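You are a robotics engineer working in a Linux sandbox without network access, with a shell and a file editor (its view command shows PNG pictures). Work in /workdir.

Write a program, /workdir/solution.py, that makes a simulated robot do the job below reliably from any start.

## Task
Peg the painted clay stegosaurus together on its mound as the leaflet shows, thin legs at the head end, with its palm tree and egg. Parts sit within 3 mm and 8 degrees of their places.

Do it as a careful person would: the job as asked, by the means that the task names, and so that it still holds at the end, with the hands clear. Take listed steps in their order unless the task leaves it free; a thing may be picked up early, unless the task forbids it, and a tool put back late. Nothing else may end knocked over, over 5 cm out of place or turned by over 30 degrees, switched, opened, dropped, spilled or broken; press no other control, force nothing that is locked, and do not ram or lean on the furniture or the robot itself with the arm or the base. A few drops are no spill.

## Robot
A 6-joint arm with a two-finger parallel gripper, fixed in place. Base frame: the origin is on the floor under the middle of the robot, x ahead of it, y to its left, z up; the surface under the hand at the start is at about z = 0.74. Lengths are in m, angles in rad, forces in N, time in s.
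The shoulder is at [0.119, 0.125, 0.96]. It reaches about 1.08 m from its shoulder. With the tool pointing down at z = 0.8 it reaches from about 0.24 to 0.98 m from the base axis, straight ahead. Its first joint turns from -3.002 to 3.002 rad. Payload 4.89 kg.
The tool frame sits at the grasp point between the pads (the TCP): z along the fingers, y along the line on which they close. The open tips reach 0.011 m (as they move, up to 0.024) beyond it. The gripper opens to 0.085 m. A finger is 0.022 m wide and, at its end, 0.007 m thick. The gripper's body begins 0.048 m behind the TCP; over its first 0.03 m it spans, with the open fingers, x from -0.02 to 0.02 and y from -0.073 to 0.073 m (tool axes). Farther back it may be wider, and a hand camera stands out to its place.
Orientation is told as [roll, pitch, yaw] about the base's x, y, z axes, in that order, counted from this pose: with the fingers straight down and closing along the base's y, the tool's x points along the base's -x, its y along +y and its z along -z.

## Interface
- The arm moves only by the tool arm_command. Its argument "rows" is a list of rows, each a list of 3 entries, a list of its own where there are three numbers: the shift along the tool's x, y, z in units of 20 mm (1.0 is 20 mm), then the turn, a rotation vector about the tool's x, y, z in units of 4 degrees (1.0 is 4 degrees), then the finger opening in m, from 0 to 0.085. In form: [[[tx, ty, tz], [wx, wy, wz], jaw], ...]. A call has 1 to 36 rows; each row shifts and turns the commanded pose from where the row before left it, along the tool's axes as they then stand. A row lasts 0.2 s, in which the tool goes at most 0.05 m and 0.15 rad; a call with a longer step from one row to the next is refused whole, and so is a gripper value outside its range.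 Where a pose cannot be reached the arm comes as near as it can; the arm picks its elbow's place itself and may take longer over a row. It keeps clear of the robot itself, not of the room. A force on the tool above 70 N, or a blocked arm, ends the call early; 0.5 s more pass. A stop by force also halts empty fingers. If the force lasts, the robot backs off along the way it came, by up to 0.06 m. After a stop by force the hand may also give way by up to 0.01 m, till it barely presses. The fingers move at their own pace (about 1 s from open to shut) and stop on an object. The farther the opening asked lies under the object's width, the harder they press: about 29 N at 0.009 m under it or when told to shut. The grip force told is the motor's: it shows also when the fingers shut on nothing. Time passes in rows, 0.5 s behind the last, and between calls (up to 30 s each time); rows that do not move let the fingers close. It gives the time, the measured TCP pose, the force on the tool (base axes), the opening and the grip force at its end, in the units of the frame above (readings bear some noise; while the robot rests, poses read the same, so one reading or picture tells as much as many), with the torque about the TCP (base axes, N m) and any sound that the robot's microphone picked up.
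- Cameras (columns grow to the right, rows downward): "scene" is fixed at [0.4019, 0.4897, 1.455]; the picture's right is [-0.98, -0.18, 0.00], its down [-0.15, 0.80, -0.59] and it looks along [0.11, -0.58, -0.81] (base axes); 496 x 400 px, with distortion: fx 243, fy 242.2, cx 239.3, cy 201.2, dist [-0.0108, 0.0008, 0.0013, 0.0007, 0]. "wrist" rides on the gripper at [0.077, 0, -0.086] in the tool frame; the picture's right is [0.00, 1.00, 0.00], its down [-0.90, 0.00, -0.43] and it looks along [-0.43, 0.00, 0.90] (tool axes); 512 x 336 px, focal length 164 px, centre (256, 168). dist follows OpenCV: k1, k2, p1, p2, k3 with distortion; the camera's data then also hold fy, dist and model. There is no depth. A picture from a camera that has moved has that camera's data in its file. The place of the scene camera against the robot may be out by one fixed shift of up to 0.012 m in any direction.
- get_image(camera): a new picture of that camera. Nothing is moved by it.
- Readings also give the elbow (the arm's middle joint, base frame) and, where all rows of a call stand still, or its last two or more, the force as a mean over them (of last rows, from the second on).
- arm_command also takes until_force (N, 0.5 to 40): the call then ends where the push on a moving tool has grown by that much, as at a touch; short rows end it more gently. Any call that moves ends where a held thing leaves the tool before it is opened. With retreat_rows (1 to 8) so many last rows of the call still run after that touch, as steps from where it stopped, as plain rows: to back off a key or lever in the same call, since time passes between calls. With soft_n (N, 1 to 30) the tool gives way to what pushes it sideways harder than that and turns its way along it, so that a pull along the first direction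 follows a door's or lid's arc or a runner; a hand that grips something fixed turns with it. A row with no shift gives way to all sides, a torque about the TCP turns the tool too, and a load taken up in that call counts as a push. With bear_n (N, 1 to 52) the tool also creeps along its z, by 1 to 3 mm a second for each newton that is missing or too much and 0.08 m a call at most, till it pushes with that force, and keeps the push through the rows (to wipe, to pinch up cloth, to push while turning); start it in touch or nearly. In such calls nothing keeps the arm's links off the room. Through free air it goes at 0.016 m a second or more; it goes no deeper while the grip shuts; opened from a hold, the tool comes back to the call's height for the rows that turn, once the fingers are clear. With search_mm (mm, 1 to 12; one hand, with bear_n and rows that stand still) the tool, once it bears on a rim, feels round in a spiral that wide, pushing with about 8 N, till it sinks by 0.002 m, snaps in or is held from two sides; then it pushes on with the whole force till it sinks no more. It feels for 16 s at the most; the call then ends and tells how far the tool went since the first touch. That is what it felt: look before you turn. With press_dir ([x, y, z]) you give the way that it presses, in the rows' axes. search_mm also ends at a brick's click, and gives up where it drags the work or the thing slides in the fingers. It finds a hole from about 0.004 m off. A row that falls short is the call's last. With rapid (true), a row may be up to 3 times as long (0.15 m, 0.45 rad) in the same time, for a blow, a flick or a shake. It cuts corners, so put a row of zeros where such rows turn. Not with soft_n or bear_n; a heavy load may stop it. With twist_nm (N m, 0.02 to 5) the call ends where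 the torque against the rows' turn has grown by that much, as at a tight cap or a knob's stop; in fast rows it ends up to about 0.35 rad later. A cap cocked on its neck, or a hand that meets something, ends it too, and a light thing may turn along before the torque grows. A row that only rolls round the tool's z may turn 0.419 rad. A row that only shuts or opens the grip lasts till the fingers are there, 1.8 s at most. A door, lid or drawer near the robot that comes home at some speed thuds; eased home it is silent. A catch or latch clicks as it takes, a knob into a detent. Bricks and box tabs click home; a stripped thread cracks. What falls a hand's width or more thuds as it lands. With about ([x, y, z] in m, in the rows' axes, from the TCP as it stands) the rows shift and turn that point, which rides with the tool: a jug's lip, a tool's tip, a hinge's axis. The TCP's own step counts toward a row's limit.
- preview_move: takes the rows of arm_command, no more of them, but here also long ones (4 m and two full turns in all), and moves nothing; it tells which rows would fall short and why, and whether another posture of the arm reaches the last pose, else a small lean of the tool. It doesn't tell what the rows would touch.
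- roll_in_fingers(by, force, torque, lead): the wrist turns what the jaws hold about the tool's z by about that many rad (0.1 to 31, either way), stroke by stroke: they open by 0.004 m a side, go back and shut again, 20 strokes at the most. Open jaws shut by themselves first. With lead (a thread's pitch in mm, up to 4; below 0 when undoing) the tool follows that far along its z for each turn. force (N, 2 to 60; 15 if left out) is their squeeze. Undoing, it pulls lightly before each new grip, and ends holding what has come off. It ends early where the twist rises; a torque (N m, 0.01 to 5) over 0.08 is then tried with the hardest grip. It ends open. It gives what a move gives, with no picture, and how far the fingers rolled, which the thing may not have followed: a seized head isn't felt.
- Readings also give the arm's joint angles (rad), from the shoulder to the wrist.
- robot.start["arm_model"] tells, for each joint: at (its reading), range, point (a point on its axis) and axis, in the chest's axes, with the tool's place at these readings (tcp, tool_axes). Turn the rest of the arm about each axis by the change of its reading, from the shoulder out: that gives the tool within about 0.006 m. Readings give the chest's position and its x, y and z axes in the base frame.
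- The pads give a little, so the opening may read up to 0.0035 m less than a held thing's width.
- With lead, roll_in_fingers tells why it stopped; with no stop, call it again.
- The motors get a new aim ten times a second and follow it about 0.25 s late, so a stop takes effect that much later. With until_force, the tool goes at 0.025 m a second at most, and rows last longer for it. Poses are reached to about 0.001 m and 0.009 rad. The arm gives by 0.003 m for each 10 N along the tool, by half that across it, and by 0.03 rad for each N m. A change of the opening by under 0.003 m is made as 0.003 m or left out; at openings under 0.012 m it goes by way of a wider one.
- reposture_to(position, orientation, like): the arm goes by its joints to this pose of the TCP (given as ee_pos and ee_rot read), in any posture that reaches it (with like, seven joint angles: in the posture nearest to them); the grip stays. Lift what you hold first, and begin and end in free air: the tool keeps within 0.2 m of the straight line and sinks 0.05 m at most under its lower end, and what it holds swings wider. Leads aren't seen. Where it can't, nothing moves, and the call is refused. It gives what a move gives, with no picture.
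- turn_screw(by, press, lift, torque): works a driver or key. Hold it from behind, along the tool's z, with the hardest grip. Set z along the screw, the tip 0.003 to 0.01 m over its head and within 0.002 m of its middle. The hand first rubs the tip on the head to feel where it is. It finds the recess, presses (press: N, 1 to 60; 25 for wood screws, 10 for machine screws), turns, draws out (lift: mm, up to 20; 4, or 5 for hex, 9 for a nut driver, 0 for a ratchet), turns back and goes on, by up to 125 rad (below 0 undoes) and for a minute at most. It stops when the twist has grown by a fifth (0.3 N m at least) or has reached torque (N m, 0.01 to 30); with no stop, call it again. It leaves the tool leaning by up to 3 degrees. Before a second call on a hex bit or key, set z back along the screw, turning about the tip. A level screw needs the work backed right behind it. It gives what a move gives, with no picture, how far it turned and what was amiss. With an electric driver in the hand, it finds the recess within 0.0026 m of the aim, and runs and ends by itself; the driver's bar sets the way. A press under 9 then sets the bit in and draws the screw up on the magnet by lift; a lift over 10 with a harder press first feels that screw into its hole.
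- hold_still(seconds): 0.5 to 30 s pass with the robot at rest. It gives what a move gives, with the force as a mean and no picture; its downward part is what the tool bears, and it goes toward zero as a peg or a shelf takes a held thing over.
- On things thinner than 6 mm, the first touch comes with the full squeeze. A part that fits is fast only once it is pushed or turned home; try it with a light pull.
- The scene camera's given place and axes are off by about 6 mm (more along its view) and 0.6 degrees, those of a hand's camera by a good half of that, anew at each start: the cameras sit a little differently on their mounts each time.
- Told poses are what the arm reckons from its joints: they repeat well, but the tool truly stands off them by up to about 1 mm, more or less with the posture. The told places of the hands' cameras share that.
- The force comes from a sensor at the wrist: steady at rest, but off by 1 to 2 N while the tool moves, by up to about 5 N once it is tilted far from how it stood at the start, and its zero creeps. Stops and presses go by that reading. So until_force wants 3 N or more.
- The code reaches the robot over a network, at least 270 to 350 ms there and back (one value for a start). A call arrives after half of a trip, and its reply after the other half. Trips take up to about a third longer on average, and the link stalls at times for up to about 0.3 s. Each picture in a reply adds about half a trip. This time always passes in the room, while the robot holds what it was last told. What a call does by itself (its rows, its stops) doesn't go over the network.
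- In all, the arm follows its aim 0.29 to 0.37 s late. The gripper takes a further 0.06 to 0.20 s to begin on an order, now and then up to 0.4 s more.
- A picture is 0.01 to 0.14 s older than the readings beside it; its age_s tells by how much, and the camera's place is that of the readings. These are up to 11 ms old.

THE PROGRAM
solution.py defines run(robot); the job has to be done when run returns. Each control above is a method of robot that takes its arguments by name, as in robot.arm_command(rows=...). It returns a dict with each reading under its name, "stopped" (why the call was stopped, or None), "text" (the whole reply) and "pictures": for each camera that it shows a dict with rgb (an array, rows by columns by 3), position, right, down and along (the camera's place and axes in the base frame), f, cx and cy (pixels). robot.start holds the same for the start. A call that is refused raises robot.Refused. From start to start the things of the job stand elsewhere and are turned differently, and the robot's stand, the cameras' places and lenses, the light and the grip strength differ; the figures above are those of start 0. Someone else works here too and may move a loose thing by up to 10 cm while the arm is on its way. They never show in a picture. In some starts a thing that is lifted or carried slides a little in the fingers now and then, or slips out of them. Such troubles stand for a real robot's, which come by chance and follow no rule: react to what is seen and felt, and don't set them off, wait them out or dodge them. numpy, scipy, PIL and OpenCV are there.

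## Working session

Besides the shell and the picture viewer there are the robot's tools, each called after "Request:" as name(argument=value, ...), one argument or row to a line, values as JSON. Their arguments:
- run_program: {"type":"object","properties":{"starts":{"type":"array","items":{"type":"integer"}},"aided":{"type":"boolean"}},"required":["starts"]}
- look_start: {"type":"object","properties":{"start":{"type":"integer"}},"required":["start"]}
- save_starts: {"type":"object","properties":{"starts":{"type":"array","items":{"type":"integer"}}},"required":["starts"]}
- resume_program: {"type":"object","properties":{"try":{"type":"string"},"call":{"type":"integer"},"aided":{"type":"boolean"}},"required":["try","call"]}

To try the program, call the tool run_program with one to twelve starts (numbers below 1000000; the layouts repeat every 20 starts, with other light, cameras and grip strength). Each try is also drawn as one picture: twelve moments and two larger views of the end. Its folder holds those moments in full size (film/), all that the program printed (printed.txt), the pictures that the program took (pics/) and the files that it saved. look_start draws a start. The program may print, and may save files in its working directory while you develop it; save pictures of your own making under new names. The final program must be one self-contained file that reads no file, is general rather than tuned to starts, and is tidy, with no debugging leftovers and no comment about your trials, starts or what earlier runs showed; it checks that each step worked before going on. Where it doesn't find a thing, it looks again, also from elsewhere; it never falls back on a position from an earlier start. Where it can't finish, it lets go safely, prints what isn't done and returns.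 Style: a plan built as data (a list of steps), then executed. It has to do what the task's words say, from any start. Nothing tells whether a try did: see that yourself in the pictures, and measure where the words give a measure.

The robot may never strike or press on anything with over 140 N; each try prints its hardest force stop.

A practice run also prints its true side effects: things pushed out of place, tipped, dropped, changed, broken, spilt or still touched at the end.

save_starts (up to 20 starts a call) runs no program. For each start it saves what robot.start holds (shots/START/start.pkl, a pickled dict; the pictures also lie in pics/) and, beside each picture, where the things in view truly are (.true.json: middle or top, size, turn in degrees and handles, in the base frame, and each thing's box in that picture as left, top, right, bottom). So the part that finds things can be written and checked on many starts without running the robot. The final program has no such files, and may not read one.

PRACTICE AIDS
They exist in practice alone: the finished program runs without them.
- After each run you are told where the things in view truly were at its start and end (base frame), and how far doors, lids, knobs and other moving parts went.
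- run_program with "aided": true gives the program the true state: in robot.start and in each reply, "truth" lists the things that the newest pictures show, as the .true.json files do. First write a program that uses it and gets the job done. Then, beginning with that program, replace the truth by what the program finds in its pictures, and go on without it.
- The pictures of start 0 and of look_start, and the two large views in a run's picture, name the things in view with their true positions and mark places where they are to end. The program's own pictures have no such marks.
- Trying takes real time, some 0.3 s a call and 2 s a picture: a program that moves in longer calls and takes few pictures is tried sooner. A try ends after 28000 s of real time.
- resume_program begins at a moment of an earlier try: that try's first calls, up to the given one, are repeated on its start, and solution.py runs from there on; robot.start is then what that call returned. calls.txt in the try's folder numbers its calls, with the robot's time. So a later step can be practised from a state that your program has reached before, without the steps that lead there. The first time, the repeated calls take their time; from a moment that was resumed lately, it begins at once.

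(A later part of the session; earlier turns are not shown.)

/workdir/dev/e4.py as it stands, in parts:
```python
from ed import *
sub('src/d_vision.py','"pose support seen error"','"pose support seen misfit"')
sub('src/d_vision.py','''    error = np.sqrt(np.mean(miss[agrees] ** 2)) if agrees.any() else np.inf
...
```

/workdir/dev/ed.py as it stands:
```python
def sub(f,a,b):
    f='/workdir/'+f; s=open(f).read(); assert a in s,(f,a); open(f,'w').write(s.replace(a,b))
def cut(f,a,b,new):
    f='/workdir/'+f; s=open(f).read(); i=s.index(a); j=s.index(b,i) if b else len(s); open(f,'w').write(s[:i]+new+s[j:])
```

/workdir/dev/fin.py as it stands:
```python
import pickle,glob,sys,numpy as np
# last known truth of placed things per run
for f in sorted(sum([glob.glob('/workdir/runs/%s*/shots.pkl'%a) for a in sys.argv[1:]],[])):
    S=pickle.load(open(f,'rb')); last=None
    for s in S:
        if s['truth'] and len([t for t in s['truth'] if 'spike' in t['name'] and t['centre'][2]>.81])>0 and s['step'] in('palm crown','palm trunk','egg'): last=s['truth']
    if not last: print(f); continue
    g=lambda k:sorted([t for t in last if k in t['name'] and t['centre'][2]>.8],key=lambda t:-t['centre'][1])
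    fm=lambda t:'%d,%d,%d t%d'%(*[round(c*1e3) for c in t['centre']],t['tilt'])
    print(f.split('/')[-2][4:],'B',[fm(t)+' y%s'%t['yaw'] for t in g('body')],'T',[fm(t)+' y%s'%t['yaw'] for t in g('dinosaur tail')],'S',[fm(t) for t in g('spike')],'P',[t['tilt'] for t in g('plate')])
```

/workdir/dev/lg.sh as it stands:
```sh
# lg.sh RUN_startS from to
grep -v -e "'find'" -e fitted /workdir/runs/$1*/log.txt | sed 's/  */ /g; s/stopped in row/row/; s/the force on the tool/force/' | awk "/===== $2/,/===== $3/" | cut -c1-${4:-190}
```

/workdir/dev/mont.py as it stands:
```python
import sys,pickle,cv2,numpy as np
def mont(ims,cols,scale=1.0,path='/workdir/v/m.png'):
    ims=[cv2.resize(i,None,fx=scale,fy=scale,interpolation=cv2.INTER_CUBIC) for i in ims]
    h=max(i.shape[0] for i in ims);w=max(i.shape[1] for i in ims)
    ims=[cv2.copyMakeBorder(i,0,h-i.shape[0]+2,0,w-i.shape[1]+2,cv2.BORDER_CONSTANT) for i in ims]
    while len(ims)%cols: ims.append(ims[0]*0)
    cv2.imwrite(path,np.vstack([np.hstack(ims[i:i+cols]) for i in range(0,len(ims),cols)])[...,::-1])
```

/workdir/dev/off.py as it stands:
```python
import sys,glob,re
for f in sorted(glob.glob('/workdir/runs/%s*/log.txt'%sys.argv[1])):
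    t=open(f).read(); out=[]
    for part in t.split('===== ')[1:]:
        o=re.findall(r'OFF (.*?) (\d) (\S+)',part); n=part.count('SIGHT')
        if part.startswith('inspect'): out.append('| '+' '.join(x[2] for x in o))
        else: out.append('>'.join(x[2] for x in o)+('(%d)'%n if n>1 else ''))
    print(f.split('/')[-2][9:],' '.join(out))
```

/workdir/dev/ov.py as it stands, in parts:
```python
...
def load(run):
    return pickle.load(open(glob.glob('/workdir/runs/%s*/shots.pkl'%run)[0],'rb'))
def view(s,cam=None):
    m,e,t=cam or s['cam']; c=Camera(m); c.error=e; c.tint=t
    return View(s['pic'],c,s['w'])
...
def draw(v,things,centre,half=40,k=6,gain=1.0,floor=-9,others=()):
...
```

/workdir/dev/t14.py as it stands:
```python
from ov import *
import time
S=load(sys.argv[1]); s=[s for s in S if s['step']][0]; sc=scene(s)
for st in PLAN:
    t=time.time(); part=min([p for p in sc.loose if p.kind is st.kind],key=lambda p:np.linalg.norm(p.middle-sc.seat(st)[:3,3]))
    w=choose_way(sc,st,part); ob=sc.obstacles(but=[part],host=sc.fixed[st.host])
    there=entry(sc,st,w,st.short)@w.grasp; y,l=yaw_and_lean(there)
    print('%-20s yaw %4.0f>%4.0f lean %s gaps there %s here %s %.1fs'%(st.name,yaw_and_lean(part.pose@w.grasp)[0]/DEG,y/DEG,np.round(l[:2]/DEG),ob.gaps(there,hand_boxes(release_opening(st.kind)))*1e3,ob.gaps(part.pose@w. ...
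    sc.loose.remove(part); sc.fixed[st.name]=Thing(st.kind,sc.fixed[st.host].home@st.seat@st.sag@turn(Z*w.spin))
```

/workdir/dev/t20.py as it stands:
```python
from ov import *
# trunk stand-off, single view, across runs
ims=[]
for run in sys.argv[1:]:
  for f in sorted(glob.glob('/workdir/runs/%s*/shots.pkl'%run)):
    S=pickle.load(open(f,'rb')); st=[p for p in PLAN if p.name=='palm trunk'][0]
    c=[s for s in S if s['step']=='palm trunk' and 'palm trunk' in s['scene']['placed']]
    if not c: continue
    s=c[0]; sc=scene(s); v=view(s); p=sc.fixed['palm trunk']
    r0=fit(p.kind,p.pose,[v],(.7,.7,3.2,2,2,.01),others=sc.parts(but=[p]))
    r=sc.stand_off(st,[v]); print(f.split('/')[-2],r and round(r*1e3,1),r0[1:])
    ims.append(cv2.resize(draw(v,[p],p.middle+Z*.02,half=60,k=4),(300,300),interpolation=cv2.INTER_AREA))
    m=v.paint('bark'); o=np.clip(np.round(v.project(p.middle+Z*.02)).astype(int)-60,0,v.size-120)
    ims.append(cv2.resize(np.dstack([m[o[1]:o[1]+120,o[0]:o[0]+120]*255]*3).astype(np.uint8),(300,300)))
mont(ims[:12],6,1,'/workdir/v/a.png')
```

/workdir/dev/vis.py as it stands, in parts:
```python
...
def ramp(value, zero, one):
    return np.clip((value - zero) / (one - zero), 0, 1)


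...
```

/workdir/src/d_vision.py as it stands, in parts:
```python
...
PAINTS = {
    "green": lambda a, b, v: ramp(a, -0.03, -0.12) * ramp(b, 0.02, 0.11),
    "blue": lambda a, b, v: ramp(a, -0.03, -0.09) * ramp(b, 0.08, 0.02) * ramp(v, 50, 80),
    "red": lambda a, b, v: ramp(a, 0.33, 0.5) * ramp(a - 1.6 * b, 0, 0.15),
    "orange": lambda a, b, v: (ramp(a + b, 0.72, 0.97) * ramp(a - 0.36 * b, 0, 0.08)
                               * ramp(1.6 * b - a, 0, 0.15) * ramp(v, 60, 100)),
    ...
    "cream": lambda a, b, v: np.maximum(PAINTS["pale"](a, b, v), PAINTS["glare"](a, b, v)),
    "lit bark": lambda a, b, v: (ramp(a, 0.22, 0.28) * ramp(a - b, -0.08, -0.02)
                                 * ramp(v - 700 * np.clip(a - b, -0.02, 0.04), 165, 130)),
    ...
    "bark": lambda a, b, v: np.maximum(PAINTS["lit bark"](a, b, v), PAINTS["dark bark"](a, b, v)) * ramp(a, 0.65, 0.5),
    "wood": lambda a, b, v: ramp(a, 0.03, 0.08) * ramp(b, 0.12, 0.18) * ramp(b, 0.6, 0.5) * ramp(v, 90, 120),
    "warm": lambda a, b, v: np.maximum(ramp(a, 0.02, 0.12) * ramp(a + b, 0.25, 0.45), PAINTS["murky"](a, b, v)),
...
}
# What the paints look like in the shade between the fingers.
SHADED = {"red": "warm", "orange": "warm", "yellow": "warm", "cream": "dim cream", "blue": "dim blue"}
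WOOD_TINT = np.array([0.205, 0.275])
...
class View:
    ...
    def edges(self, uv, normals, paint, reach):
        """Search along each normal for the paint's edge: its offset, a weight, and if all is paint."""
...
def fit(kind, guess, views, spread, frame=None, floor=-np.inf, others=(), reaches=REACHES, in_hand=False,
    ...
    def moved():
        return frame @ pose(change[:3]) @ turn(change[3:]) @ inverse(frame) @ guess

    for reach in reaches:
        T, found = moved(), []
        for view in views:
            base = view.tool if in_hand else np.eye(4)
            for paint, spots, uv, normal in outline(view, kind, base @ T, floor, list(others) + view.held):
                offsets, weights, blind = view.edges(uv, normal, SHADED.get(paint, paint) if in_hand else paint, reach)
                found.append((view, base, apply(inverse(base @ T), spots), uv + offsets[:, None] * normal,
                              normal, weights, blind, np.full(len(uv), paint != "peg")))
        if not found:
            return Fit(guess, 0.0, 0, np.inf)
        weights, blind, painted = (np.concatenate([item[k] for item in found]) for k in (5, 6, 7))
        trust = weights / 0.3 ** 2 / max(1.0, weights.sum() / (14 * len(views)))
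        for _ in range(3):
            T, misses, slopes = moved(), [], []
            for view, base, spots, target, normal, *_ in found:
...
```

```bash
cd /workdir/dev; python - <<'P'
from ed import *
cut('src/d_vision.py','''    "lit bark": lambda''','''    "wood": lambda''','''    "bark": lambda a, b, v: (ramp(a, 0.22, 0.28) * ramp(a, 0.65, 0.5) * ramp(a - b, -0.08, -0.02)
                             * ramp(v - 700 * np.clip(a - b, -0.02, 0.04), 165, 130)),
    "dark": lambda a, b, v: ramp(a, 0.16, 0.22) * ramp(a, 0.65, 0.5) * ramp(a - b, -0.24, -0.17) * ramp(v, 100, 78),
    "dim bark": lambda a, b, v: np.maximum(PAINTS["bark"](a, b, v), PAINTS["dark"](a, b, v)),
''')
sub('src/d_vision.py','''# What the paints look like in the shade between the fingers.
SHADED = {"red": "warm", "orange": "warm", "yellow": "warm", "cream": "dim cream", "blue": "dim blue"}''','''# What the paints look like in the shade between the fingers; the trunk's sides are always in the shade.
SHADED = {"red": "warm", "orange": "warm", "yellow": "warm", "cream": "dim cream", "blue": "dim blue",
          "bark": "dim bark"}''')
sub('src/d_vision.py','''                offsets, weights, blind = view.edges(uv, normal, SHADED.get(paint, paint) if in_hand else paint, reach)
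''','''                look = SHADED.get(paint, paint) if in_hand or paint == "bark" else paint
                offsets, weights, blind = view.edges(uv, normal, look, reach)
''')
P
bash lib.sh; python t20.py 012 | cut -c1-50 | tail -3 & python t18.py | grep -e trunk -e ERR; wait; python t14.py 013_start23; cd ..; bash dev/build.sh dev
```

```text
012_start18 1.1 (np.float64(0.8676470588235294), 7
012_start21 -1.3 (np.float64(0.8507462686567164), 
012_start41 -2.7 (np.float64(0.855072463768116), 7
13 palm trunk   rank None/0 d9000 score 0.68 ([0, 1, 1], 'tilt 92/91', '') 3s
33 palm trunk   rank 0/2 d8 score 0.66 ([0, 0, 0], 'tilt 91/91', '') 3s
28 palm trunk   rank 0/1 d3 score 0.66 ([-1, 0, 0], 'tilt 84/85', '') 3s
front right leg      yaw    0>   0 lean [0. 0.] gaps there [20.   6.4] here [ 6.04 20.  ] 0.8s
hind right leg       yaw    0>   0 lean [0. 0.] gaps there [12.62  6.62] here [30.27 20.  ] 0.8s
front left leg       yaw   -0>  -0 lean [0. 0.] gaps there [14.49  6.4 ] here [ 5.97 20.  ] 0.8s
hind left leg        yaw   -0>  -0 lean [0. 0.] gaps there [12.62  6.62] here [20. 20.] 0.8s
body                 yaw  -90> -90 lean [0. 0.] gaps there [20.12 20.  ] here [36.74 15.73] 0.0s
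head                 yaw   90>  90 lean [0. 0.] gaps there [50.56 14.76] here [35.03  4.19] 0.0s
tail                 yaw  -90> -90 lean [0. 0.] gaps there [50.47 16.58] here [20.    3.73] 0.0s
front yellow plate   yaw  -91> -90 lean [0. 0.] gaps there [20.    3.17] here [26.45 25.49] 0.0s
front orange plate   yaw  -90> -90 lean [0. 0.] gaps there [7.63 9.45] here [32.23 20.  ] 0.0s
red plate            yaw  -90> -90 lean [0. 0.] gaps there [ 6.86 10.6 ] here [ 4.93 24.17] 0.0s
hind orange plate    yaw  -90> -90 lean [0. 0.] gaps there [5.94 9.45] here [29.72 20.  ] 0.0s
hind yellow plate    yaw  -91> -90 lean [0. 0.] gaps there [5.61 3.17] here [35.67 25.62] 0.0s
inner tail spike     yaw  -90> -90 lean [0. 8.] gaps there [33.12  6.14] here [20.   18.65] 1.1s
outer tail spike     yaw  -90> -90 lean [ 0. -1.] gaps there [10.7   6.26] here [42.18 18.59] 0.8s
egg                  yaw  -15> -15 lean [  0. -16.] gaps there [5.28 2.51] here [32.89 17.08] 3.3s
palm trunk           yaw   -0>  -0 lean [0. 0.] gaps there [13.58 20.  ] here [ 7.14 20.  ] 0.8s
palm crown           yaw   -1>  -0 lean [0. 0.] gaps there [29.   25.74] here [31.61  8.43] 0.5s
1783 solution.py
```

Request:
run_program(
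  starts=[35,36,37],
  aided=true,
)

```text
start 35: the program ran to its end; ended at 1035 s after 538 calls; force stops 0; side effects: none; picture: runs/015_start35/film.png
truly, at the start (base frame, m): thin green leg middle [0.578, 0.225, 0.782], turned -90.0 degrees; thin green leg middle [0.578, 0.125, 0.782], turned -90.0 degrees; thick green leg middle [0.578, 0.075, 0.782], turned -90.0 degrees; thick green leg middle [0.578, 0.175, 0.782], turned -90.0 degrees; green dinosaur body middle [0.773, 0.365, 0.78], turned -90.0 degrees; green dinosaur head middle [0.588, 0.378, 0.765], turned -90.0 degrees; green dinosaur tail middle [0.678, 0.363, 0.764], turned -90.0 degrees; yellow back plate middle [0.583, -0.065, 0.771], turned -90.0 degrees; orange back plate middle [0.583, -0.185, 0.774], turned -90.0 degrees; red back plate middle [0.643, -0.065, 0.778], turned -90.0 degrees; orange back plate middle [0.583, -0.125, 0.774], turned -90.0 degrees; yellow back plate middle [0.643, -0.125, 0.771], turned -90.0 degrees; cream tail spike middle [0.643, -0.185, 0.774], turned -90.0 degrees; cream tail spike middle [0.578, -0.005, 0.774], turned -90.0 degrees; brown palm trunk middle [0.728, -0.065, 0.814], turned -90.0 degrees; green palm crown middle [0.793, -0.13, 0.765], turned -90.0 degrees
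truly, at the end (base frame, m): thin green leg middle [0.722, 0.161, 0.788], turned -76.0 degrees; thick green leg middle [0.722, 0.101, 0.788], turned -105.0 degrees; green dinosaur body middle [0.738, 0.132, 0.834], turned -91.0 degrees; green dinosaur head middle [0.741, 0.228, 0.821], turned -93.0 degrees; green dinosaur tail middle [0.731, 0.395, 0.761], turned -110.0 degrees; yellow back plate middle [0.583, -0.064, 0.771], turned -90.0 degrees; orange back plate middle [0.583, -0.184, 0.774], turned -90.0 degrees; red back plate middle [0.643, -0.064, 0.778], turned -90.0 degrees; orange back plate middle [0.583, -0.124, 0.774], turned -90.0 degrees; yellow back plate middle [0.643, -0.124, 0.771], turned -90.0 degrees; cream tail spike middle [0.643, -0.184, 0.774], turned -90.0 degrees; cream tail spike middle [0.578, -0.004, 0.774], turned -90.0 degrees; brown palm trunk middle [0.728, -0.064, 0.814], turned -90.0 degrees; green palm crown middle [0.793, -0.129, 0.765], turned -90.0 degrees; blue clay egg middle [0.728, -0.184, 0.772], turned -90.0 degrees; brown clay mound middle [0.738, 0.131, 0.762], turned -90.0 degrees
head: the head was not where it had been seen
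tail: the tail slipped out
tail: the tail would not go in
tail: the tail would not go in
tail: the tail would not go in
tail: the tail would not go in
tail: the tail would not go in
Stopped: the tail could not be put in place.
Not done: tail, front yellow plate, front orange plate, red plate, hind orange plate, hind yellow plate, inner tail spike, outer tail spike, egg, palm trunk, palm crown

start 36: the program ran to its end; ended at 712 s after 356 calls; force stops 0; side effects: none; picture: runs/015_start36/film.png
truly, at the start (base frame, m): thin green leg middle [0.578, 0.225, 0.782], turned -90.0 degrees; thin green leg middle [0.578, 0.125, 0.782], turned -90.0 degrees; thick green leg middle [0.578, 0.075, 0.782], turned -90.0 degrees; thick green leg middle [0.578, 0.175, 0.782], turned -90.0 degrees; green dinosaur body middle [0.773, 0.365, 0.78], turned -90.0 degrees; green dinosaur head middle [0.588, 0.378, 0.765], turned -90.0 degrees; green dinosaur tail middle [0.678, 0.363, 0.764], turned -90.0 degrees; yellow back plate middle [0.583, -0.065, 0.771], turned -90.0 degrees; orange back plate middle [0.583, -0.185, 0.774], turned -90.0 degrees; red back plate middle [0.643, -0.065, 0.778], turned -90.0 degrees; orange back plate middle [0.583, -0.125, 0.774], turned -90.0 degrees; yellow back plate middle [0.643, -0.125, 0.771], turned -90.0 degrees; cream tail spike middle [0.643, -0.185, 0.774], turned -90.0 degrees; cream tail spike middle [0.578, -0.005, 0.774], turned -90.0 degrees; brown palm trunk middle [0.728, -0.065, 0.814], turned -90.0 degrees; green palm crown middle [0.793, -0.13, 0.765], turned -90.0 degrees
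truly, at the end (base frame, m): thin green leg middle [0.722, 0.151, 0.788], turned -90.0 degrees; thick green leg middle [0.723, 0.091, 0.788], turned -82.0 degrees; green dinosaur body middle [0.738, 0.121, 0.834], turned -90.0 degrees; green dinosaur head middle [0.738, 0.217, 0.821], turned -90.0 degrees; green dinosaur tail middle [0.737, 0.011, 0.819], turned -91.0 degrees; yellow back plate middle [0.738, 0.173, 0.86], turned -89.0 degrees; orange back plate middle [0.738, 0.094, 0.869], turned -89.0 degrees; red back plate middle [0.738, 0.122, 0.875], turned -89.0 degrees; orange back plate middle [0.738, 0.149, 0.869], turned -88.0 degrees; yellow back plate middle [0.738, 0.069, 0.86], turned -88.0 degrees; cream tail spike middle [0.737, -0.029, 0.831], turned -90.0 degrees; cream tail spike middle [0.737, 0.0, 0.832], turned -90.0 degrees; brown palm trunk middle [0.781, 0.038, 0.82], turned -90.0 degrees; green palm crown middle [0.78, 0.038, 0.885], turned -90.0 degrees; blue clay egg middle [0.702, 0.195, 0.778], turned -90.0 degrees; yellow t-shirt middle [0.917, -0.375, 0.775], its own corners (two of the hem, then the upper outer ends) [[0.837, -0.37, 0.742], [0.912, -0.352, 0.741], [0.934, -0.473, 0.741], [0.856, -0.302, 0.743]], the middle of its top edge [1.009, -0.427, 0.742], 17% lying open
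head: the head slipped out
front right leg: the thin leg did not stay
hind right leg: the thick leg did not stay
Stopped: the front right leg was not found.
Not done: front right leg, hind right leg

start 37: the program ran to its end; ended at 771 s after 362 calls; force stops 0; side effects: none; picture: runs/015_start37/film.png
truly, at the start (base frame, m): thin green leg middle [0.578, 0.225, 0.782], turned -90.0 degrees; thin green leg middle [0.578, 0.125, 0.782], turned -90.0 degrees; thick green leg middle [0.578, 0.075, 0.782], turned -90.0 degrees; thick green leg middle [0.578, 0.175, 0.782], turned -90.0 degrees; green dinosaur body middle [0.773, 0.365, 0.78], turned -90.0 degrees; green dinosaur head middle [0.588, 0.378, 0.765], turned -90.0 degrees; green dinosaur tail middle [0.678, 0.363, 0.764], turned -90.0 degrees; yellow back plate middle [0.583, -0.065, 0.771], turned -90.0 degrees; orange back plate middle [0.583, -0.185, 0.774], turned -90.0 degrees; red back plate middle [0.643, -0.065, 0.778], turned -90.0 degrees; orange back plate middle [0.583, -0.125, 0.774], turned -90.0 degrees; yellow back plate middle [0.643, -0.125, 0.771], turned -90.0 degrees; cream tail spike middle [0.643, -0.185, 0.774], turned -90.0 degrees; cream tail spike middle [0.578, -0.005, 0.774], turned -90.0 degrees; brown palm trunk middle [0.728, -0.065, 0.814], turned -90.0 degrees; green palm crown middle [0.793, -0.13, 0.765], turned -90.0 degrees
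truly, at the end (base frame, m): thin green leg middle [0.723, 0.15, 0.788], turned -90.0 degrees; thick green leg middle [0.723, 0.09, 0.788], turned -90.0 degrees; green dinosaur body middle [0.739, 0.121, 0.834], turned -90.0 degrees; green dinosaur head middle [0.739, 0.217, 0.821], turned -90.0 degrees; green dinosaur tail middle [0.738, 0.011, 0.82], turned -91.0 degrees; yellow back plate middle [0.739, 0.173, 0.86], turned -90.0 degrees; orange back plate middle [0.739, 0.094, 0.869], turned -91.0 degrees; red back plate middle [0.739, 0.121, 0.875], turned -88.0 degrees; orange back plate middle [0.739, 0.149, 0.869], turned -90.0 degrees; yellow back plate middle [0.738, 0.069, 0.86], turned -90.0 degrees; cream tail spike middle [0.736, -0.029, 0.831], turned -90.0 degrees; cream tail spike middle [0.738, 0.0, 0.832], turned -90.0 degrees; brown palm trunk middle [0.781, 0.038, 0.82], turned -90.0 degrees; green palm crown middle [0.781, 0.039, 0.885], turned -90.0 degrees; blue clay egg middle [0.702, 0.195, 0.778], turned -91.0 degrees; yellow t-shirt middle [0.917, -0.375, 0.775], its own corners (two of the hem, then the upper outer ends) [[0.836, -0.37, 0.742], [0.912, -0.352, 0.741], [0.933, -0.473, 0.741], [0.856, -0.302, 0.743]], the middle of its top edge [1.009, -0.428, 0.742], 17% lying open
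front right leg: the thin leg did not stay
hind right leg: the thick leg did not stay
Stopped: the front right leg was not found.
Not done: front right leg, hind right leg
```

```bash
cd /workdir/dev; bash lg.sh 015_start35 head 'front yellow' 210 | grep -v -e "tip miss" -e "fit \[" | head -90
```

```text
===== head cpu 16.9
 way ('[27. 0. 26.6] rv[0. 0. 0.]', 'spin 0')
 228.6 close_on/travel [588.7 382.8 814.5] yaw 90 lean [-0. 0.2] e [ 0.9 -0.1 0.3] F [-0.3 0. 0.8] w 41.7 
 228.6 look 33 TRUTH green dinosaur head [0.595, 0.318, 0.765] yaw -90.0 tilt 0
PRINT head: the head was not where it had been seen
 236.2 look_at/travel [586.7 381. 927.7] yaw -60 lean [ 0.1 -10.1] e [ 0.5 -0.5 0.4] F [-0.5 0. -0.2] w 85.2 
 236.2 look 34 TRUTH green dinosaur head [0.595, 0.318, 0.765] yaw -90.0 tilt 0
 240.0 look_at/travel [585.7 378.2 927.9] yaw 0 lean [ 0. -10.1] e [ 1. -0.5 0.6] F [ 0.6 -0.3 -0.1] w 85.2 
 240.0 look 35 TRUTH green dinosaur head [0.595, 0.318, 0.765] yaw -90.0 tilt 0
 243.8 look_at/travel [586.7 375.9 927.7] yaw 60 lean [ 0. -10.] e [ 0.5 -0.1 0.4] F [-0.2 0. -0.6] w 85.2 
 243.8 look 36 TRUTH green dinosaur head [0.595, 0.318, 0.765] yaw -90.0 tilt 0
 way ('[27. 0. 26.6] rv[0. 0. 0.]', 'spin 0')
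 249.4 close_on/travel [596.3 322.4 815. ] yaw 90 lean [ 0.2 -0.2] e [ 1. -0.1 0.7] F [ 0.4 -0.1 0.5] w 41.7 
 249.4 look 37 TRUTH green dinosaur head [0.595, 0.318, 0.765] yaw -90.0 tilt 0
 253.7 close_on/feel [596.2 322.4 779.2] yaw 90 lean [ 0.2 -0.1] e [ 0.9 -0. 0.3] F [-0.4 -0.6 0.2] w 41.7 
 253.7 look 38 TRUTH green dinosaur head [0.595, 0.318, 0.765] yaw -90.0 tilt 0
 255.7 pick/close_on [594.6 322.4 779.3] yaw 90 lean [ 0.2 -0.2] e [ 0.4 -0. 0.4] F [ 0.2 -0.3 0.3] w 41.7 
 257.3 close_on/grip [594.6 322.4 779.4] yaw 90 lean [ 0.2 -0.2] e [ 0.4 -0. 0.5] F [ 0. -0.4 0.4] w 26.0 
 262.2 peg/travel [738.7 241.7 836.9] yaw 90 lean [ 0.7 -0.5] e [1.1 0.1 0.2] F [ 0. -0.6 0.2] w 26.0 
 262.2 look 39 TRUTH green dinosaur head [0.738, 0.237, 0.822] yaw -90.0 tilt 1
 SIGHT head true-believed [ 0.2 -0.3 -0.7] yaw -90.0 (90.1) tilt 1 (0.4) | as gripped [-0.5 -0.7 -0.9] | body true-believed [-0.3 -0.6 -0.7] yaw -90.0 (90.0) tilt 0 (0.2)
 264.4 advance/feel [738.6 241.7 836.9] yaw 90 lean [ 0.7 -0.5] e [0.6 0.3 0.3] F [-0.2 -0.8 0.2] w 26.0 
 265.8 advance/feel [737.8 241.2 837.1] yaw 91 lean [ 0.4 -0.2] e [0.9 0.9 0.5] F [-0.2 -0.3 0. ] w 26.0 
 267.2 advance/feel [738. 238.1 835.5] yaw 90 lean [ 0.4 -0.2] e [ 1.1 -0. 0. ] F [ 0. 1.1 -0.3] w 26.0 
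 269.0 advance/feel [737.9 232.8 836.8] yaw 90 lean [ 0.4 -0.3] e [1. 0.3 0.2] F [ 0.1 0.5 -1.5] w 26.0 
 271.0 advance/feel [738.1 223.4 836.8] yaw 90 lean [ 0.4 -0.2] e [1.2 0.3 0.2] F [-0.3 0.2 -0.2] w 26.0 
 272.9 advance/feel [738.3 219.9 836.8] yaw 90 lean [ 0.4 -0.2] e [1.4 0.3 0.2] F [ 0.2 -0.3 -0.6] w 26.0 
 274.3 advance/feel [738. 219. 836.4] yaw 90 lean [ 0.4 -0.2] e [ 1.1 0.9 -0.2] F [-0.1 1.8 -0.3] w 26.0 
 275.7 advance/feel [738. 217.7 837.1] yaw 90 lean [ 0.4 -0.2] e [1.1 1.1 0.5] F [ 0.2 3.3 -0.3] w 26.0 
 277.3 let_go/grip [738.2 217. 837.1] yaw 90 lean [0.7 0.1] e [1.3 0.4 0.5] F [-0.2 0.1 -0.1] w 34.8 
 279.3 let_go/rise [738.1 217.2 871.9] yaw 90 lean [0.7 0.1] e [1.2 0.6 0.3] F [ 0. -0.1 -0.5] w 34.8 
 279.3 look 40 TRUTH green dinosaur head [0.737, 0.216, 0.821] yaw -90.0 tilt 2
 OFF head 1 -0.2
===== tail cpu 18.5
 way ('[-30. 0. 26.1] rv[ 0. 0. 180.]', 'spin 0')
 287.5 close_on/travel [679. 370.9 814.6] yaw -90 lean [ 0.1 -0.1] e [ 1. -0. 0.5] F [-0.1 -0.5 0.6] w 40.8 
 287.5 look 41 TRUTH green dinosaur tail [0.678, 0.363, 0.764] yaw -90.0 tilt 0
 291.7 close_on/feel [679.5 370.8 779.2] yaw -90 lean [ 0.1 -0.1] e [ 1.5 -0.1 0.8] F [-0.3 0. 0.1] w 40.8 
 291.7 look 42 TRUTH green dinosaur tail [0.678, 0.363, 0.764] yaw -90.0 tilt 0
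 293.8 pick/close_on [678. 371.2 779.2] yaw -90 lean [ 0.2 -0.1] e [1.1 0.3 0.8] F [ 0. 0.2 -0.5] w 40.8 
 295.4 close_on/grip [678. 371.2 779.2] yaw -90 lean [ 0.2 -0.1] e [1.1 0.3 0.8] F [ 0. 0.3 -0.4] w 25.7 
 297.9 peg/travel [677.7 370.9 895.8] yaw -90 lean [ 0.1 -0.1] e [-65.8 373.3 59.6] F [-0.3 -0.1 -0.7] w 15.6 STOP row 8: the held thing left th 
 299.7 peg/travel [677.9 371. 896.2] yaw -90 lean [ 0.1 -0.1] e [0.2 0.1 0.4] F [-0.3 0. -0.4] w 15.6 
PRINT tail: the tail slipped out
 302.7 look_at/travel [638.9 373.9 927.4] yaw -60 lean [ 0.1 -10.2] e [-0.6 0.2 -0.1] F [ 1.1 -0.9 0. ] w 85.2 
 302.7 look 43 TRUTH green dinosaur tail [0.718, 0.39, 0.761] yaw -107.0 tilt 166
 306.5 look_at/travel [637.5 371.3 927.5] yaw -0 lean [ -0.2 -10.2] e [-0.4 0.3 -0. ] F [ 0.1 -0.3 0.1] w 85.2 
 306.5 look 44 TRUTH green dinosaur tail [0.718, 0.39, 0.761] yaw -107.0 tilt 166
 310.2 look_at/travel [639. 368.4 927.7] yaw 60 lean [ -0.2 -10.1] e [-0.5 0.1 0.2] F [-0.6 0. 0. ] w 85.2 
 310.2 look 45 TRUTH green dinosaur tail [0.718, 0.39, 0.761] yaw -107.0 tilt 166
 way ('[-30. 0. 26.1] rv[ 0. 0. 180.]', 'spin 0')
 319.6 close_on/travel [723.3 397.2 814.8] yaw -106 lean [ 0.1 -0.1] e [-0.2 0.3 0.5] F [-0.5 -0.5 0.5] w 41.1 
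 319.6 look 46 TRUTH green dinosaur tail [0.718, 0.39, 0.761] yaw -107.0 tilt 166
 323.9 close_on/feel [720.6 395.5 779.2] yaw -106 lean [ 0.1 -0.1] e [-0.2 0.4 0.3] F [0.1 0.2 0.5] w 41.1 
 323.9 look 47 TRUTH green dinosaur tail [0.718, 0.39, 0.761] yaw -107.0 tilt 166
 326.3 close_on/grip [720.6 395.5 779.4] yaw -106 lean [ 0.1 -0.1] e [-0.2 0.4 0.5] F [0.3 0.4 0.6] w 25.7 
 333.6 peg/travel [744.4 -2. 835.9] yaw -83 lean [ 0. -0.2] e [0.9 0.1 0.4] F [-0.5 -0.1 -0.3] w 25.7 
 333.6 look 48 TRUTH green dinosaur tail [0.744, -0.008, 0.817] yaw -83.0 tilt 166
 SIGHT tail true-believed [-1.8 1.2 -5.8] yaw -83.0 (96.9) tilt 166 (0.7) | as gripped [-1.3 1.3 -5.6] | body true-believed [-1.2 -1.3 -0.8] yaw -90.0 (89.4) tilt 0 (0.2)
 336.1 advance/feel [741.9 -1.7 836. ] yaw -85 lean [0.2 0.5] e [0.5 0.2 0.6] F [ 0.4 -0.2 -1.2] w 25.7 
 337.6 advance/feel [742.1 -0.5 835. ] yaw -84 lean [0.3 1.2] e [0.7 0.3 0.7] F [ 0. -0.9 -0.8] w 25.7 
 340.1 advance/feel [739.5 5.9 835.3] yaw -87 lean [0.3 0.9] e [ 0.5 -1. 0.9] F [ 0. -4.9 0. ] w 25.7 
 342.5 peg/back_out [741.9 -1.2 835.4] yaw -84 lean [0.1 1.1] e [0.5 1.3 1.1] F [ 0. 0.3 -0.2] w 25.7 
 342.5 look 49 TRUTH green dinosaur tail [0.741, -0.007, 0.816] yaw -84.0 tilt 165
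 SIGHT tail true-believed [-2.2 1.1 -6.1] yaw -84.0 (96.4) tilt 165 (0.6) | as gripped [-1.7 1.2 -5.9] | body true-believed [-1. -1.1 -0.8] yaw -91.0 (89.1) tilt 0 (0.3)
 344.6 advance/feel [741.3 -0.7 836. ] yaw -85 lean [-0.2 0.7] e [0.7 0.4 0.7] F [ 0.1 -0.3 -1.2] w 25.7 
 346.0 advance/feel [739.8 0.1 834.8] yaw -85 lean [0.2 1.1] e [0.3 0.1 0.6] F [ 1. -1.6 -0.7] w 25.7 
 347.5 advance/feel [741. 0.7 834.7] yaw -85 lean [-0.6 1.1] e [ 0.4 -0.4 0.5] F [-0.6 -2.4 -1. ] w 25.7 
 349.7 advance/feel [739.7 5.3 836. ] yaw -87 lean [-0.5 0.9] e [ 1.4 -2.4 1.7] F [ 0. -3.1 0.3] w 25.7 STOP row 7: force 
 352.1 peg/back_out [740.5 -1.3 834.2] yaw -85 lean [-0.8 1.3] e [-0.1 0.4 -0. ] F [-0.8 -0.2 -0.5] w 25.7 
 352.1 look 50 TRUTH green dinosaur tail [0.739, -0.007, 0.815] yaw -85.0 tilt 164
 SIGHT tail true-believed [-2.5 1.2 -5.9] yaw -85.0 (95.5) tilt 164 (1.3) | as gripped [-1.9 1.3 -5.7] | body true-believed [-1.4 -1.2 -0.8] yaw -91.0 (88.9) tilt 0 (0.2)
 354.2 advance/feel [740.9 -0.3 837. ] yaw -85 lean [-0.1 0.5] e [0.5 0.7 0.3] F [-0.4 -0.8 -1.2] w 25.7 
 356.5 advance/feel [738.5 5.1 837.7] yaw -88 lean [0.3 0.4] e [ 0.4 -1.6 1. ] F [-0.7 -3. -0.6] w 25.7 STOP row 7: force 
 358.4 peg/back_out [740.6 -1.8 836.3] yaw -86 lean [-0.1 0.8] e [ 0.2 0.9 -0.4] F [-0.5 0.7 -0.1] w 25.7 
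 358.4 look 51 TRUTH green dinosaur tail [0.74, -0.008, 0.817] yaw -85.0 tilt 165
 SIGHT tail true-believed [-1.6 0.8 -6. ] yaw -85.0 (94.6) tilt 165 (0.5) | as gripped [-1.1 0.9 -5.9] | body true-believed [-1.3 -1.4 -0.7] yaw -91.0 (88.9) tilt 0 (0.2)
 360.5 advance/feel [740.1 -1.2 834. ] yaw -85 lean [-0.1 0.8] e [-0.3 -0.4 0.1] F [-0.2 -0.2 -0.3] w 25.7 
 361.9 advance/feel [740.3 0.4 833.9] yaw -86 lean [ 0.6 -0. ] e [-0.1 0.1 0. ] F [-0.2 0.4 -0.4] w 25.7 
 363.4 advance/feel [740.3 0.9 833.6] yaw -86 lean [0.2 0.4] e [-0.1 -0.5 -0.3] F [-0.3 -1.3 -0.3] w 25.7 STOP row 2: force 
 364.8 peg/back_out [740.2 -1.5 834.1] yaw -85 lean [-0.4 1. ] e [-0.1 -0.1 0.2] F [-0.2 0.1 -0.9] w 25.7 
 364.8 look 52 TRUTH green dinosaur tail [0.739, -0.007, 0.815] yaw -85.0 tilt 165
 SIGHT tail true-believed [-2.2 1.5 -5.8] yaw -85.0 (94.7) tilt 165 (0.8) | as gripped [-1.6 1.6 -5.7] | body true-believed [-1.4 -0.5 -0.8] yaw -91.0 (88.9) tilt 0 (0.2)
 367.0 advance/feel [741.6 -0.1 835.7] yaw -85 lean [0.1 0.6] e [-0.2 0.7 0.3] F [-0.7 0.5 -1.7] w 25.7 
 368.4 advance/feel [741.5 -0.1 835.5] yaw -86 lean [ 0. -0.1] e [-0.3 0.7 0.1] F [-0.9 -0.1 -0.1] w 25.7 
 369.8 advance/feel [741.6 0.8 835.2] yaw -86 lean [0. 0.6] e [-0.3 -0.6 -0.2] F [-0.5 -1. -0.3] w 25.7 
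 371.8 advance/feel [741.3 6.3 836.2] yaw -87 lean [0.1 0.4] e [ 1.8 -2.8 0.8] F [-0.5 -2.5 -0.5] w 25.7 STOP row 6: force 
 373.5 advance/feel [740.6 7.4 836.4] yaw -90 lean [0.1 0.2] e [ 3.3 -11.3 0.9] F [-0.5 -3. -0.3] w 25.7 STOP row 4: force 
 376.1 peg/back_out [741.9 0.7 834.1] yaw -87 lean [0.2 0.7] e [ 0.1 1. -1.3] F [-0.2 0.1 0.1] w 25.7 
 376.1 look 53 TRUTH green dinosaur tail [0.741, -0.005, 0.815] yaw -87.0 tilt 165
```

View /workdir/runs/015_start35/film.png

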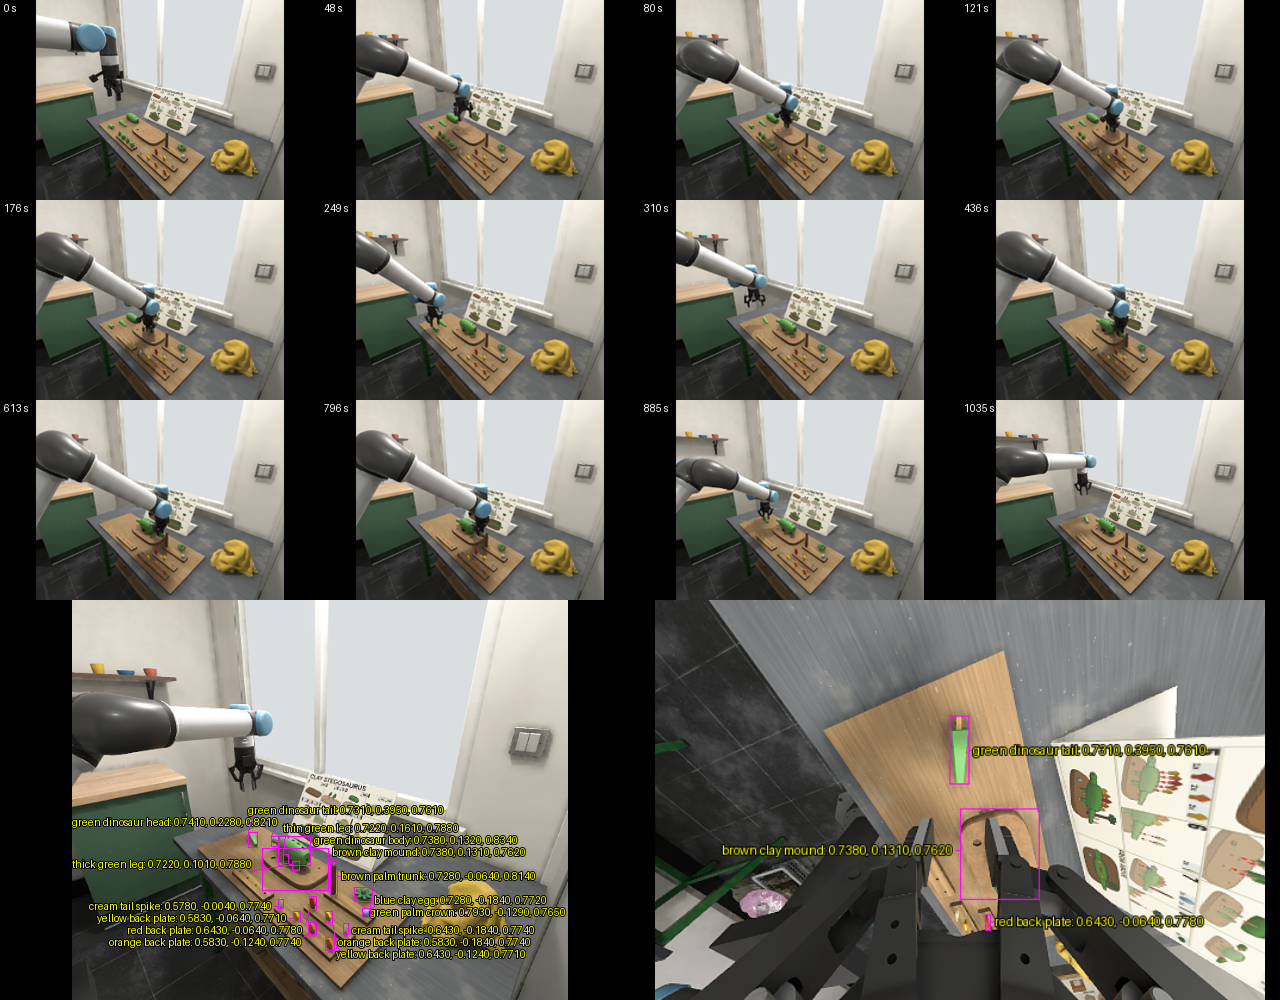

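```bash
cd /workdir/dev; bash lg.sh 015_start36 head 'tail' 170 | grep -v -e "tip miss" -e "fit \[" | sed -n 7,16p; bash lg.sh 015_start37 inspect 'hind right' 200 | head -24; python off.py 015; python fin.py 015_start36 015_start37
python - <<'P'
from ov import *
S=load('015_start35'); ims=[]
for i in (43,44,45,46,41):
    v=view(S[i]); t=[t for t in S[i]['truth'] if 'dinosaur tail' in t['name']][0]
    ims.append(draw(v,[],t['centre'],half=60,k=3))
S=load('015_start36')
for i in (33,34,35,36,37):
    v=view(S[i]); t=[t for t in S[i]['truth'] if 'dinosaur head' in t['name']][0]
    ims.append(draw(v,[],t['centre'],half=45,k=4))
mont(ims,5,1,'/workdir/v/a.png')
P
```

```text
 216.8 close_on/grip [587.6 382.1 779.1] yaw 90 lean [-0.1 -0. ] e [ 0. -0.1 0.6] F [-0.2 0.5 1.8] w 25.5 
 219.7 peg/travel [632.4 338.3 882.3] yaw 90 lean [ 0. -0.2] e [-105.3 98. 45.4] F [-0.8 0.3 0.5] w 15.6 STOP row 10: the held thing left t 
 221.4 peg/travel [632.6 338.2 882.4] yaw 90 lean [ 0. -0.2] e [ 0.2 -0.1 0.1] F [-0.6 0.1 0.6] w 15.6 
PRINT head: the head slipped out
 227.7 look_at/travel [653.7 340.6 926.8] yaw -60 lean [-0.2 -9.9] e [-0.2 -0.3 -0.4] F [0.2 1.1 1.3] w 85.1 
 227.7 look 34 TRUTH green dinosaur head [0.589, 0.404, 0.765] yaw -102.0 tilt 0
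 231.3 look_at/travel [652.8 338.2 927. ] yaw -0 lean [-0.3 -9.8] e [ 0.5 0. -0.2] F [-0.5 0.4 0.7] w 85.1 
 231.3 look 35 TRUTH green dinosaur head [0.589, 0.404, 0.765] yaw -102.0 tilt 0
 234.9 look_at/travel [654.3 335.7 927. ] yaw 60 lean [-0. -9.8] e [ 0.4 0.2 -0.2] F [-1.5 0.6 0.9] w 85.1 
 234.9 look 36 TRUTH green dinosaur head [0.589, 0.404, 0.765] yaw -102.0 tilt 0
===== inspect
 660.7 look_at/travel [724.7 25.3 899.1] yaw 25 lean [ -0.1 -35.3] e [-1.1 0.1 1.3] F [-1.4 -0.2 -0.6] w 85.2 
 660.7 look 85 
 663.9 look_at/travel [717.2 121.3 907.4] yaw 0 lean [ 0.1 -35.1] e [-1.5 0.2 1.4] F [-1.4 -0.5 -1.1] w 85.2 
 663.9 look 86 
 667.0 look_at/travel [719.6 189.5 907.9] yaw -25 lean [ 0.2 -35.3] e [-1. 0.1 1.9] F [-1.8 -0.5 -1.5] w 85.2 
 667.0 look 87 
 fit ['stand_off', 'measure_host'] mound v [85, 86, 87] sup 0.87 n 47 err 0.36 d [0.02 0.4 0.03] [ 0. 0. -0.] at [737.9 120.7 762.1] hd 90.0
 fit ['stand_off', '<genexpr>'] thin leg v [85, 86, 87] sup 0.00 n 0 err inf d [0. 0. 0.] [0. 0. 0.] at [753.4 150.7 788.1] hd -0.0
 fit ['stand_off', '<genexpr>'] thin leg v [85, 86, 87] sup 0.00 n 0 err inf d [0. 0. 0.] [0. 0. 0.] at [753.4 150.7 788.1] hd -0.0
 OFF front right leg 3 None
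 669.7 look_at/travel [725.1 169.2 896.5] yaw -35 lean [ 0.3 -30.1] e [-1.4 -0.4 2. ] F [-1.5 -0.9 -0.8] w 85.2 
 669.7 look 88 
 674.4 look_at/travel [712.8 122.9 922.8] yaw 35 lean [ 0.1 -30.1] e [-1.4 0.2 2.3] F [-0.9 -0.2 -0.9] w 85.2 
 674.4 look 89 
 fit ['stand_off', 'measure_host'] mound v [88, 89] sup 0.54 n 26 err 1.05 d [0.32 0.61 0. ] [ 0. -0. -0.1] at [738.2 120.9 762. ] hd 89.9
 fit ['stand_off', '<genexpr>'] thin leg v [88, 89] sup 0.00 n 0 err inf d [0. 0. 0.] [0. 0. 0.] at [753.7 150.9 788. ] hd -0.1
 fit ['stand_off', '<genexpr>'] thin leg v [88, 89] sup 0.00 n 0 err inf d [0. 0. 0.] [0. 0. 0.] at [753.7 150.9 788. ] hd -0.1
 OFF front right leg 2 None
PRINT front right leg: the thin leg did not stay
 fit ['stand_off', 'measure_host'] mound v [85, 86, 87] sup 0.87 n 47 err 0.36 d [0.02 0.4 0.03] [ 0. 0. -0.] at [737.9 120.7 762.1] hd 90.0
 fit ['stand_off', '<genexpr>'] thick leg v [85, 86, 87] sup 0.00 n 0 err inf d [0. 0. 0.] [0. 0. 0.] at [753.3 90.7 788.1] hd -0.0
 fit ['stand_off', '<genexpr>'] thick leg v [85, 86, 87] sup 0.00 n 0 err inf d [0. 0. 0.] [0. 0. 0.] at [753.3 90.7 788.1] hd -0.0
 OFF hind right leg 3 None
35 -0.2(2) -0.6 0.4 0.4 -0.5 -0.2 (60)
36 -0.1 -0.5 1.3 -0.1 -0.4 -0.7 -0.3 0.7 1.3 1.5 1.9 0.4 0.1 3.0>1.5 -0.1 1.1 0.8 | None None None None 0.1 0.2 -0.1 -1.0 0.2 0.1 -0.5 0.0 0.1 -0.0 1.1 1.9 0.1 -1.5 -0.1 
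37 -1.3 -1.0 -0.3 -0.3 -0.4 -0.7 0.0 0.3 2.0 2.4>-0.3 3.2>0.2 1.1 0.7 2.2(2) -0.3 -0.7 0.5 | None None None None 0.2 0.3 -0.1 -0.9 -0.0 -0.8 -0.9 -1.3 -0.1 -0.4 1.2 2.3 1.7 0.0 -2.6 -0.1 
start36 B ['738,121,834 t0 y-90.0'] T ['737,11,819 t2 y-91.0'] S ['737,0,832 t3', '737,-29,831 t3'] P [0, 0, 0, 0, 0]
start37 B ['739,121,834 t0 y-90.0'] T ['738,11,820 t2 y-91.0'] S ['738,0,832 t3', '736,-29,831 t6'] P [0, 0, 0, 0, 0]
```

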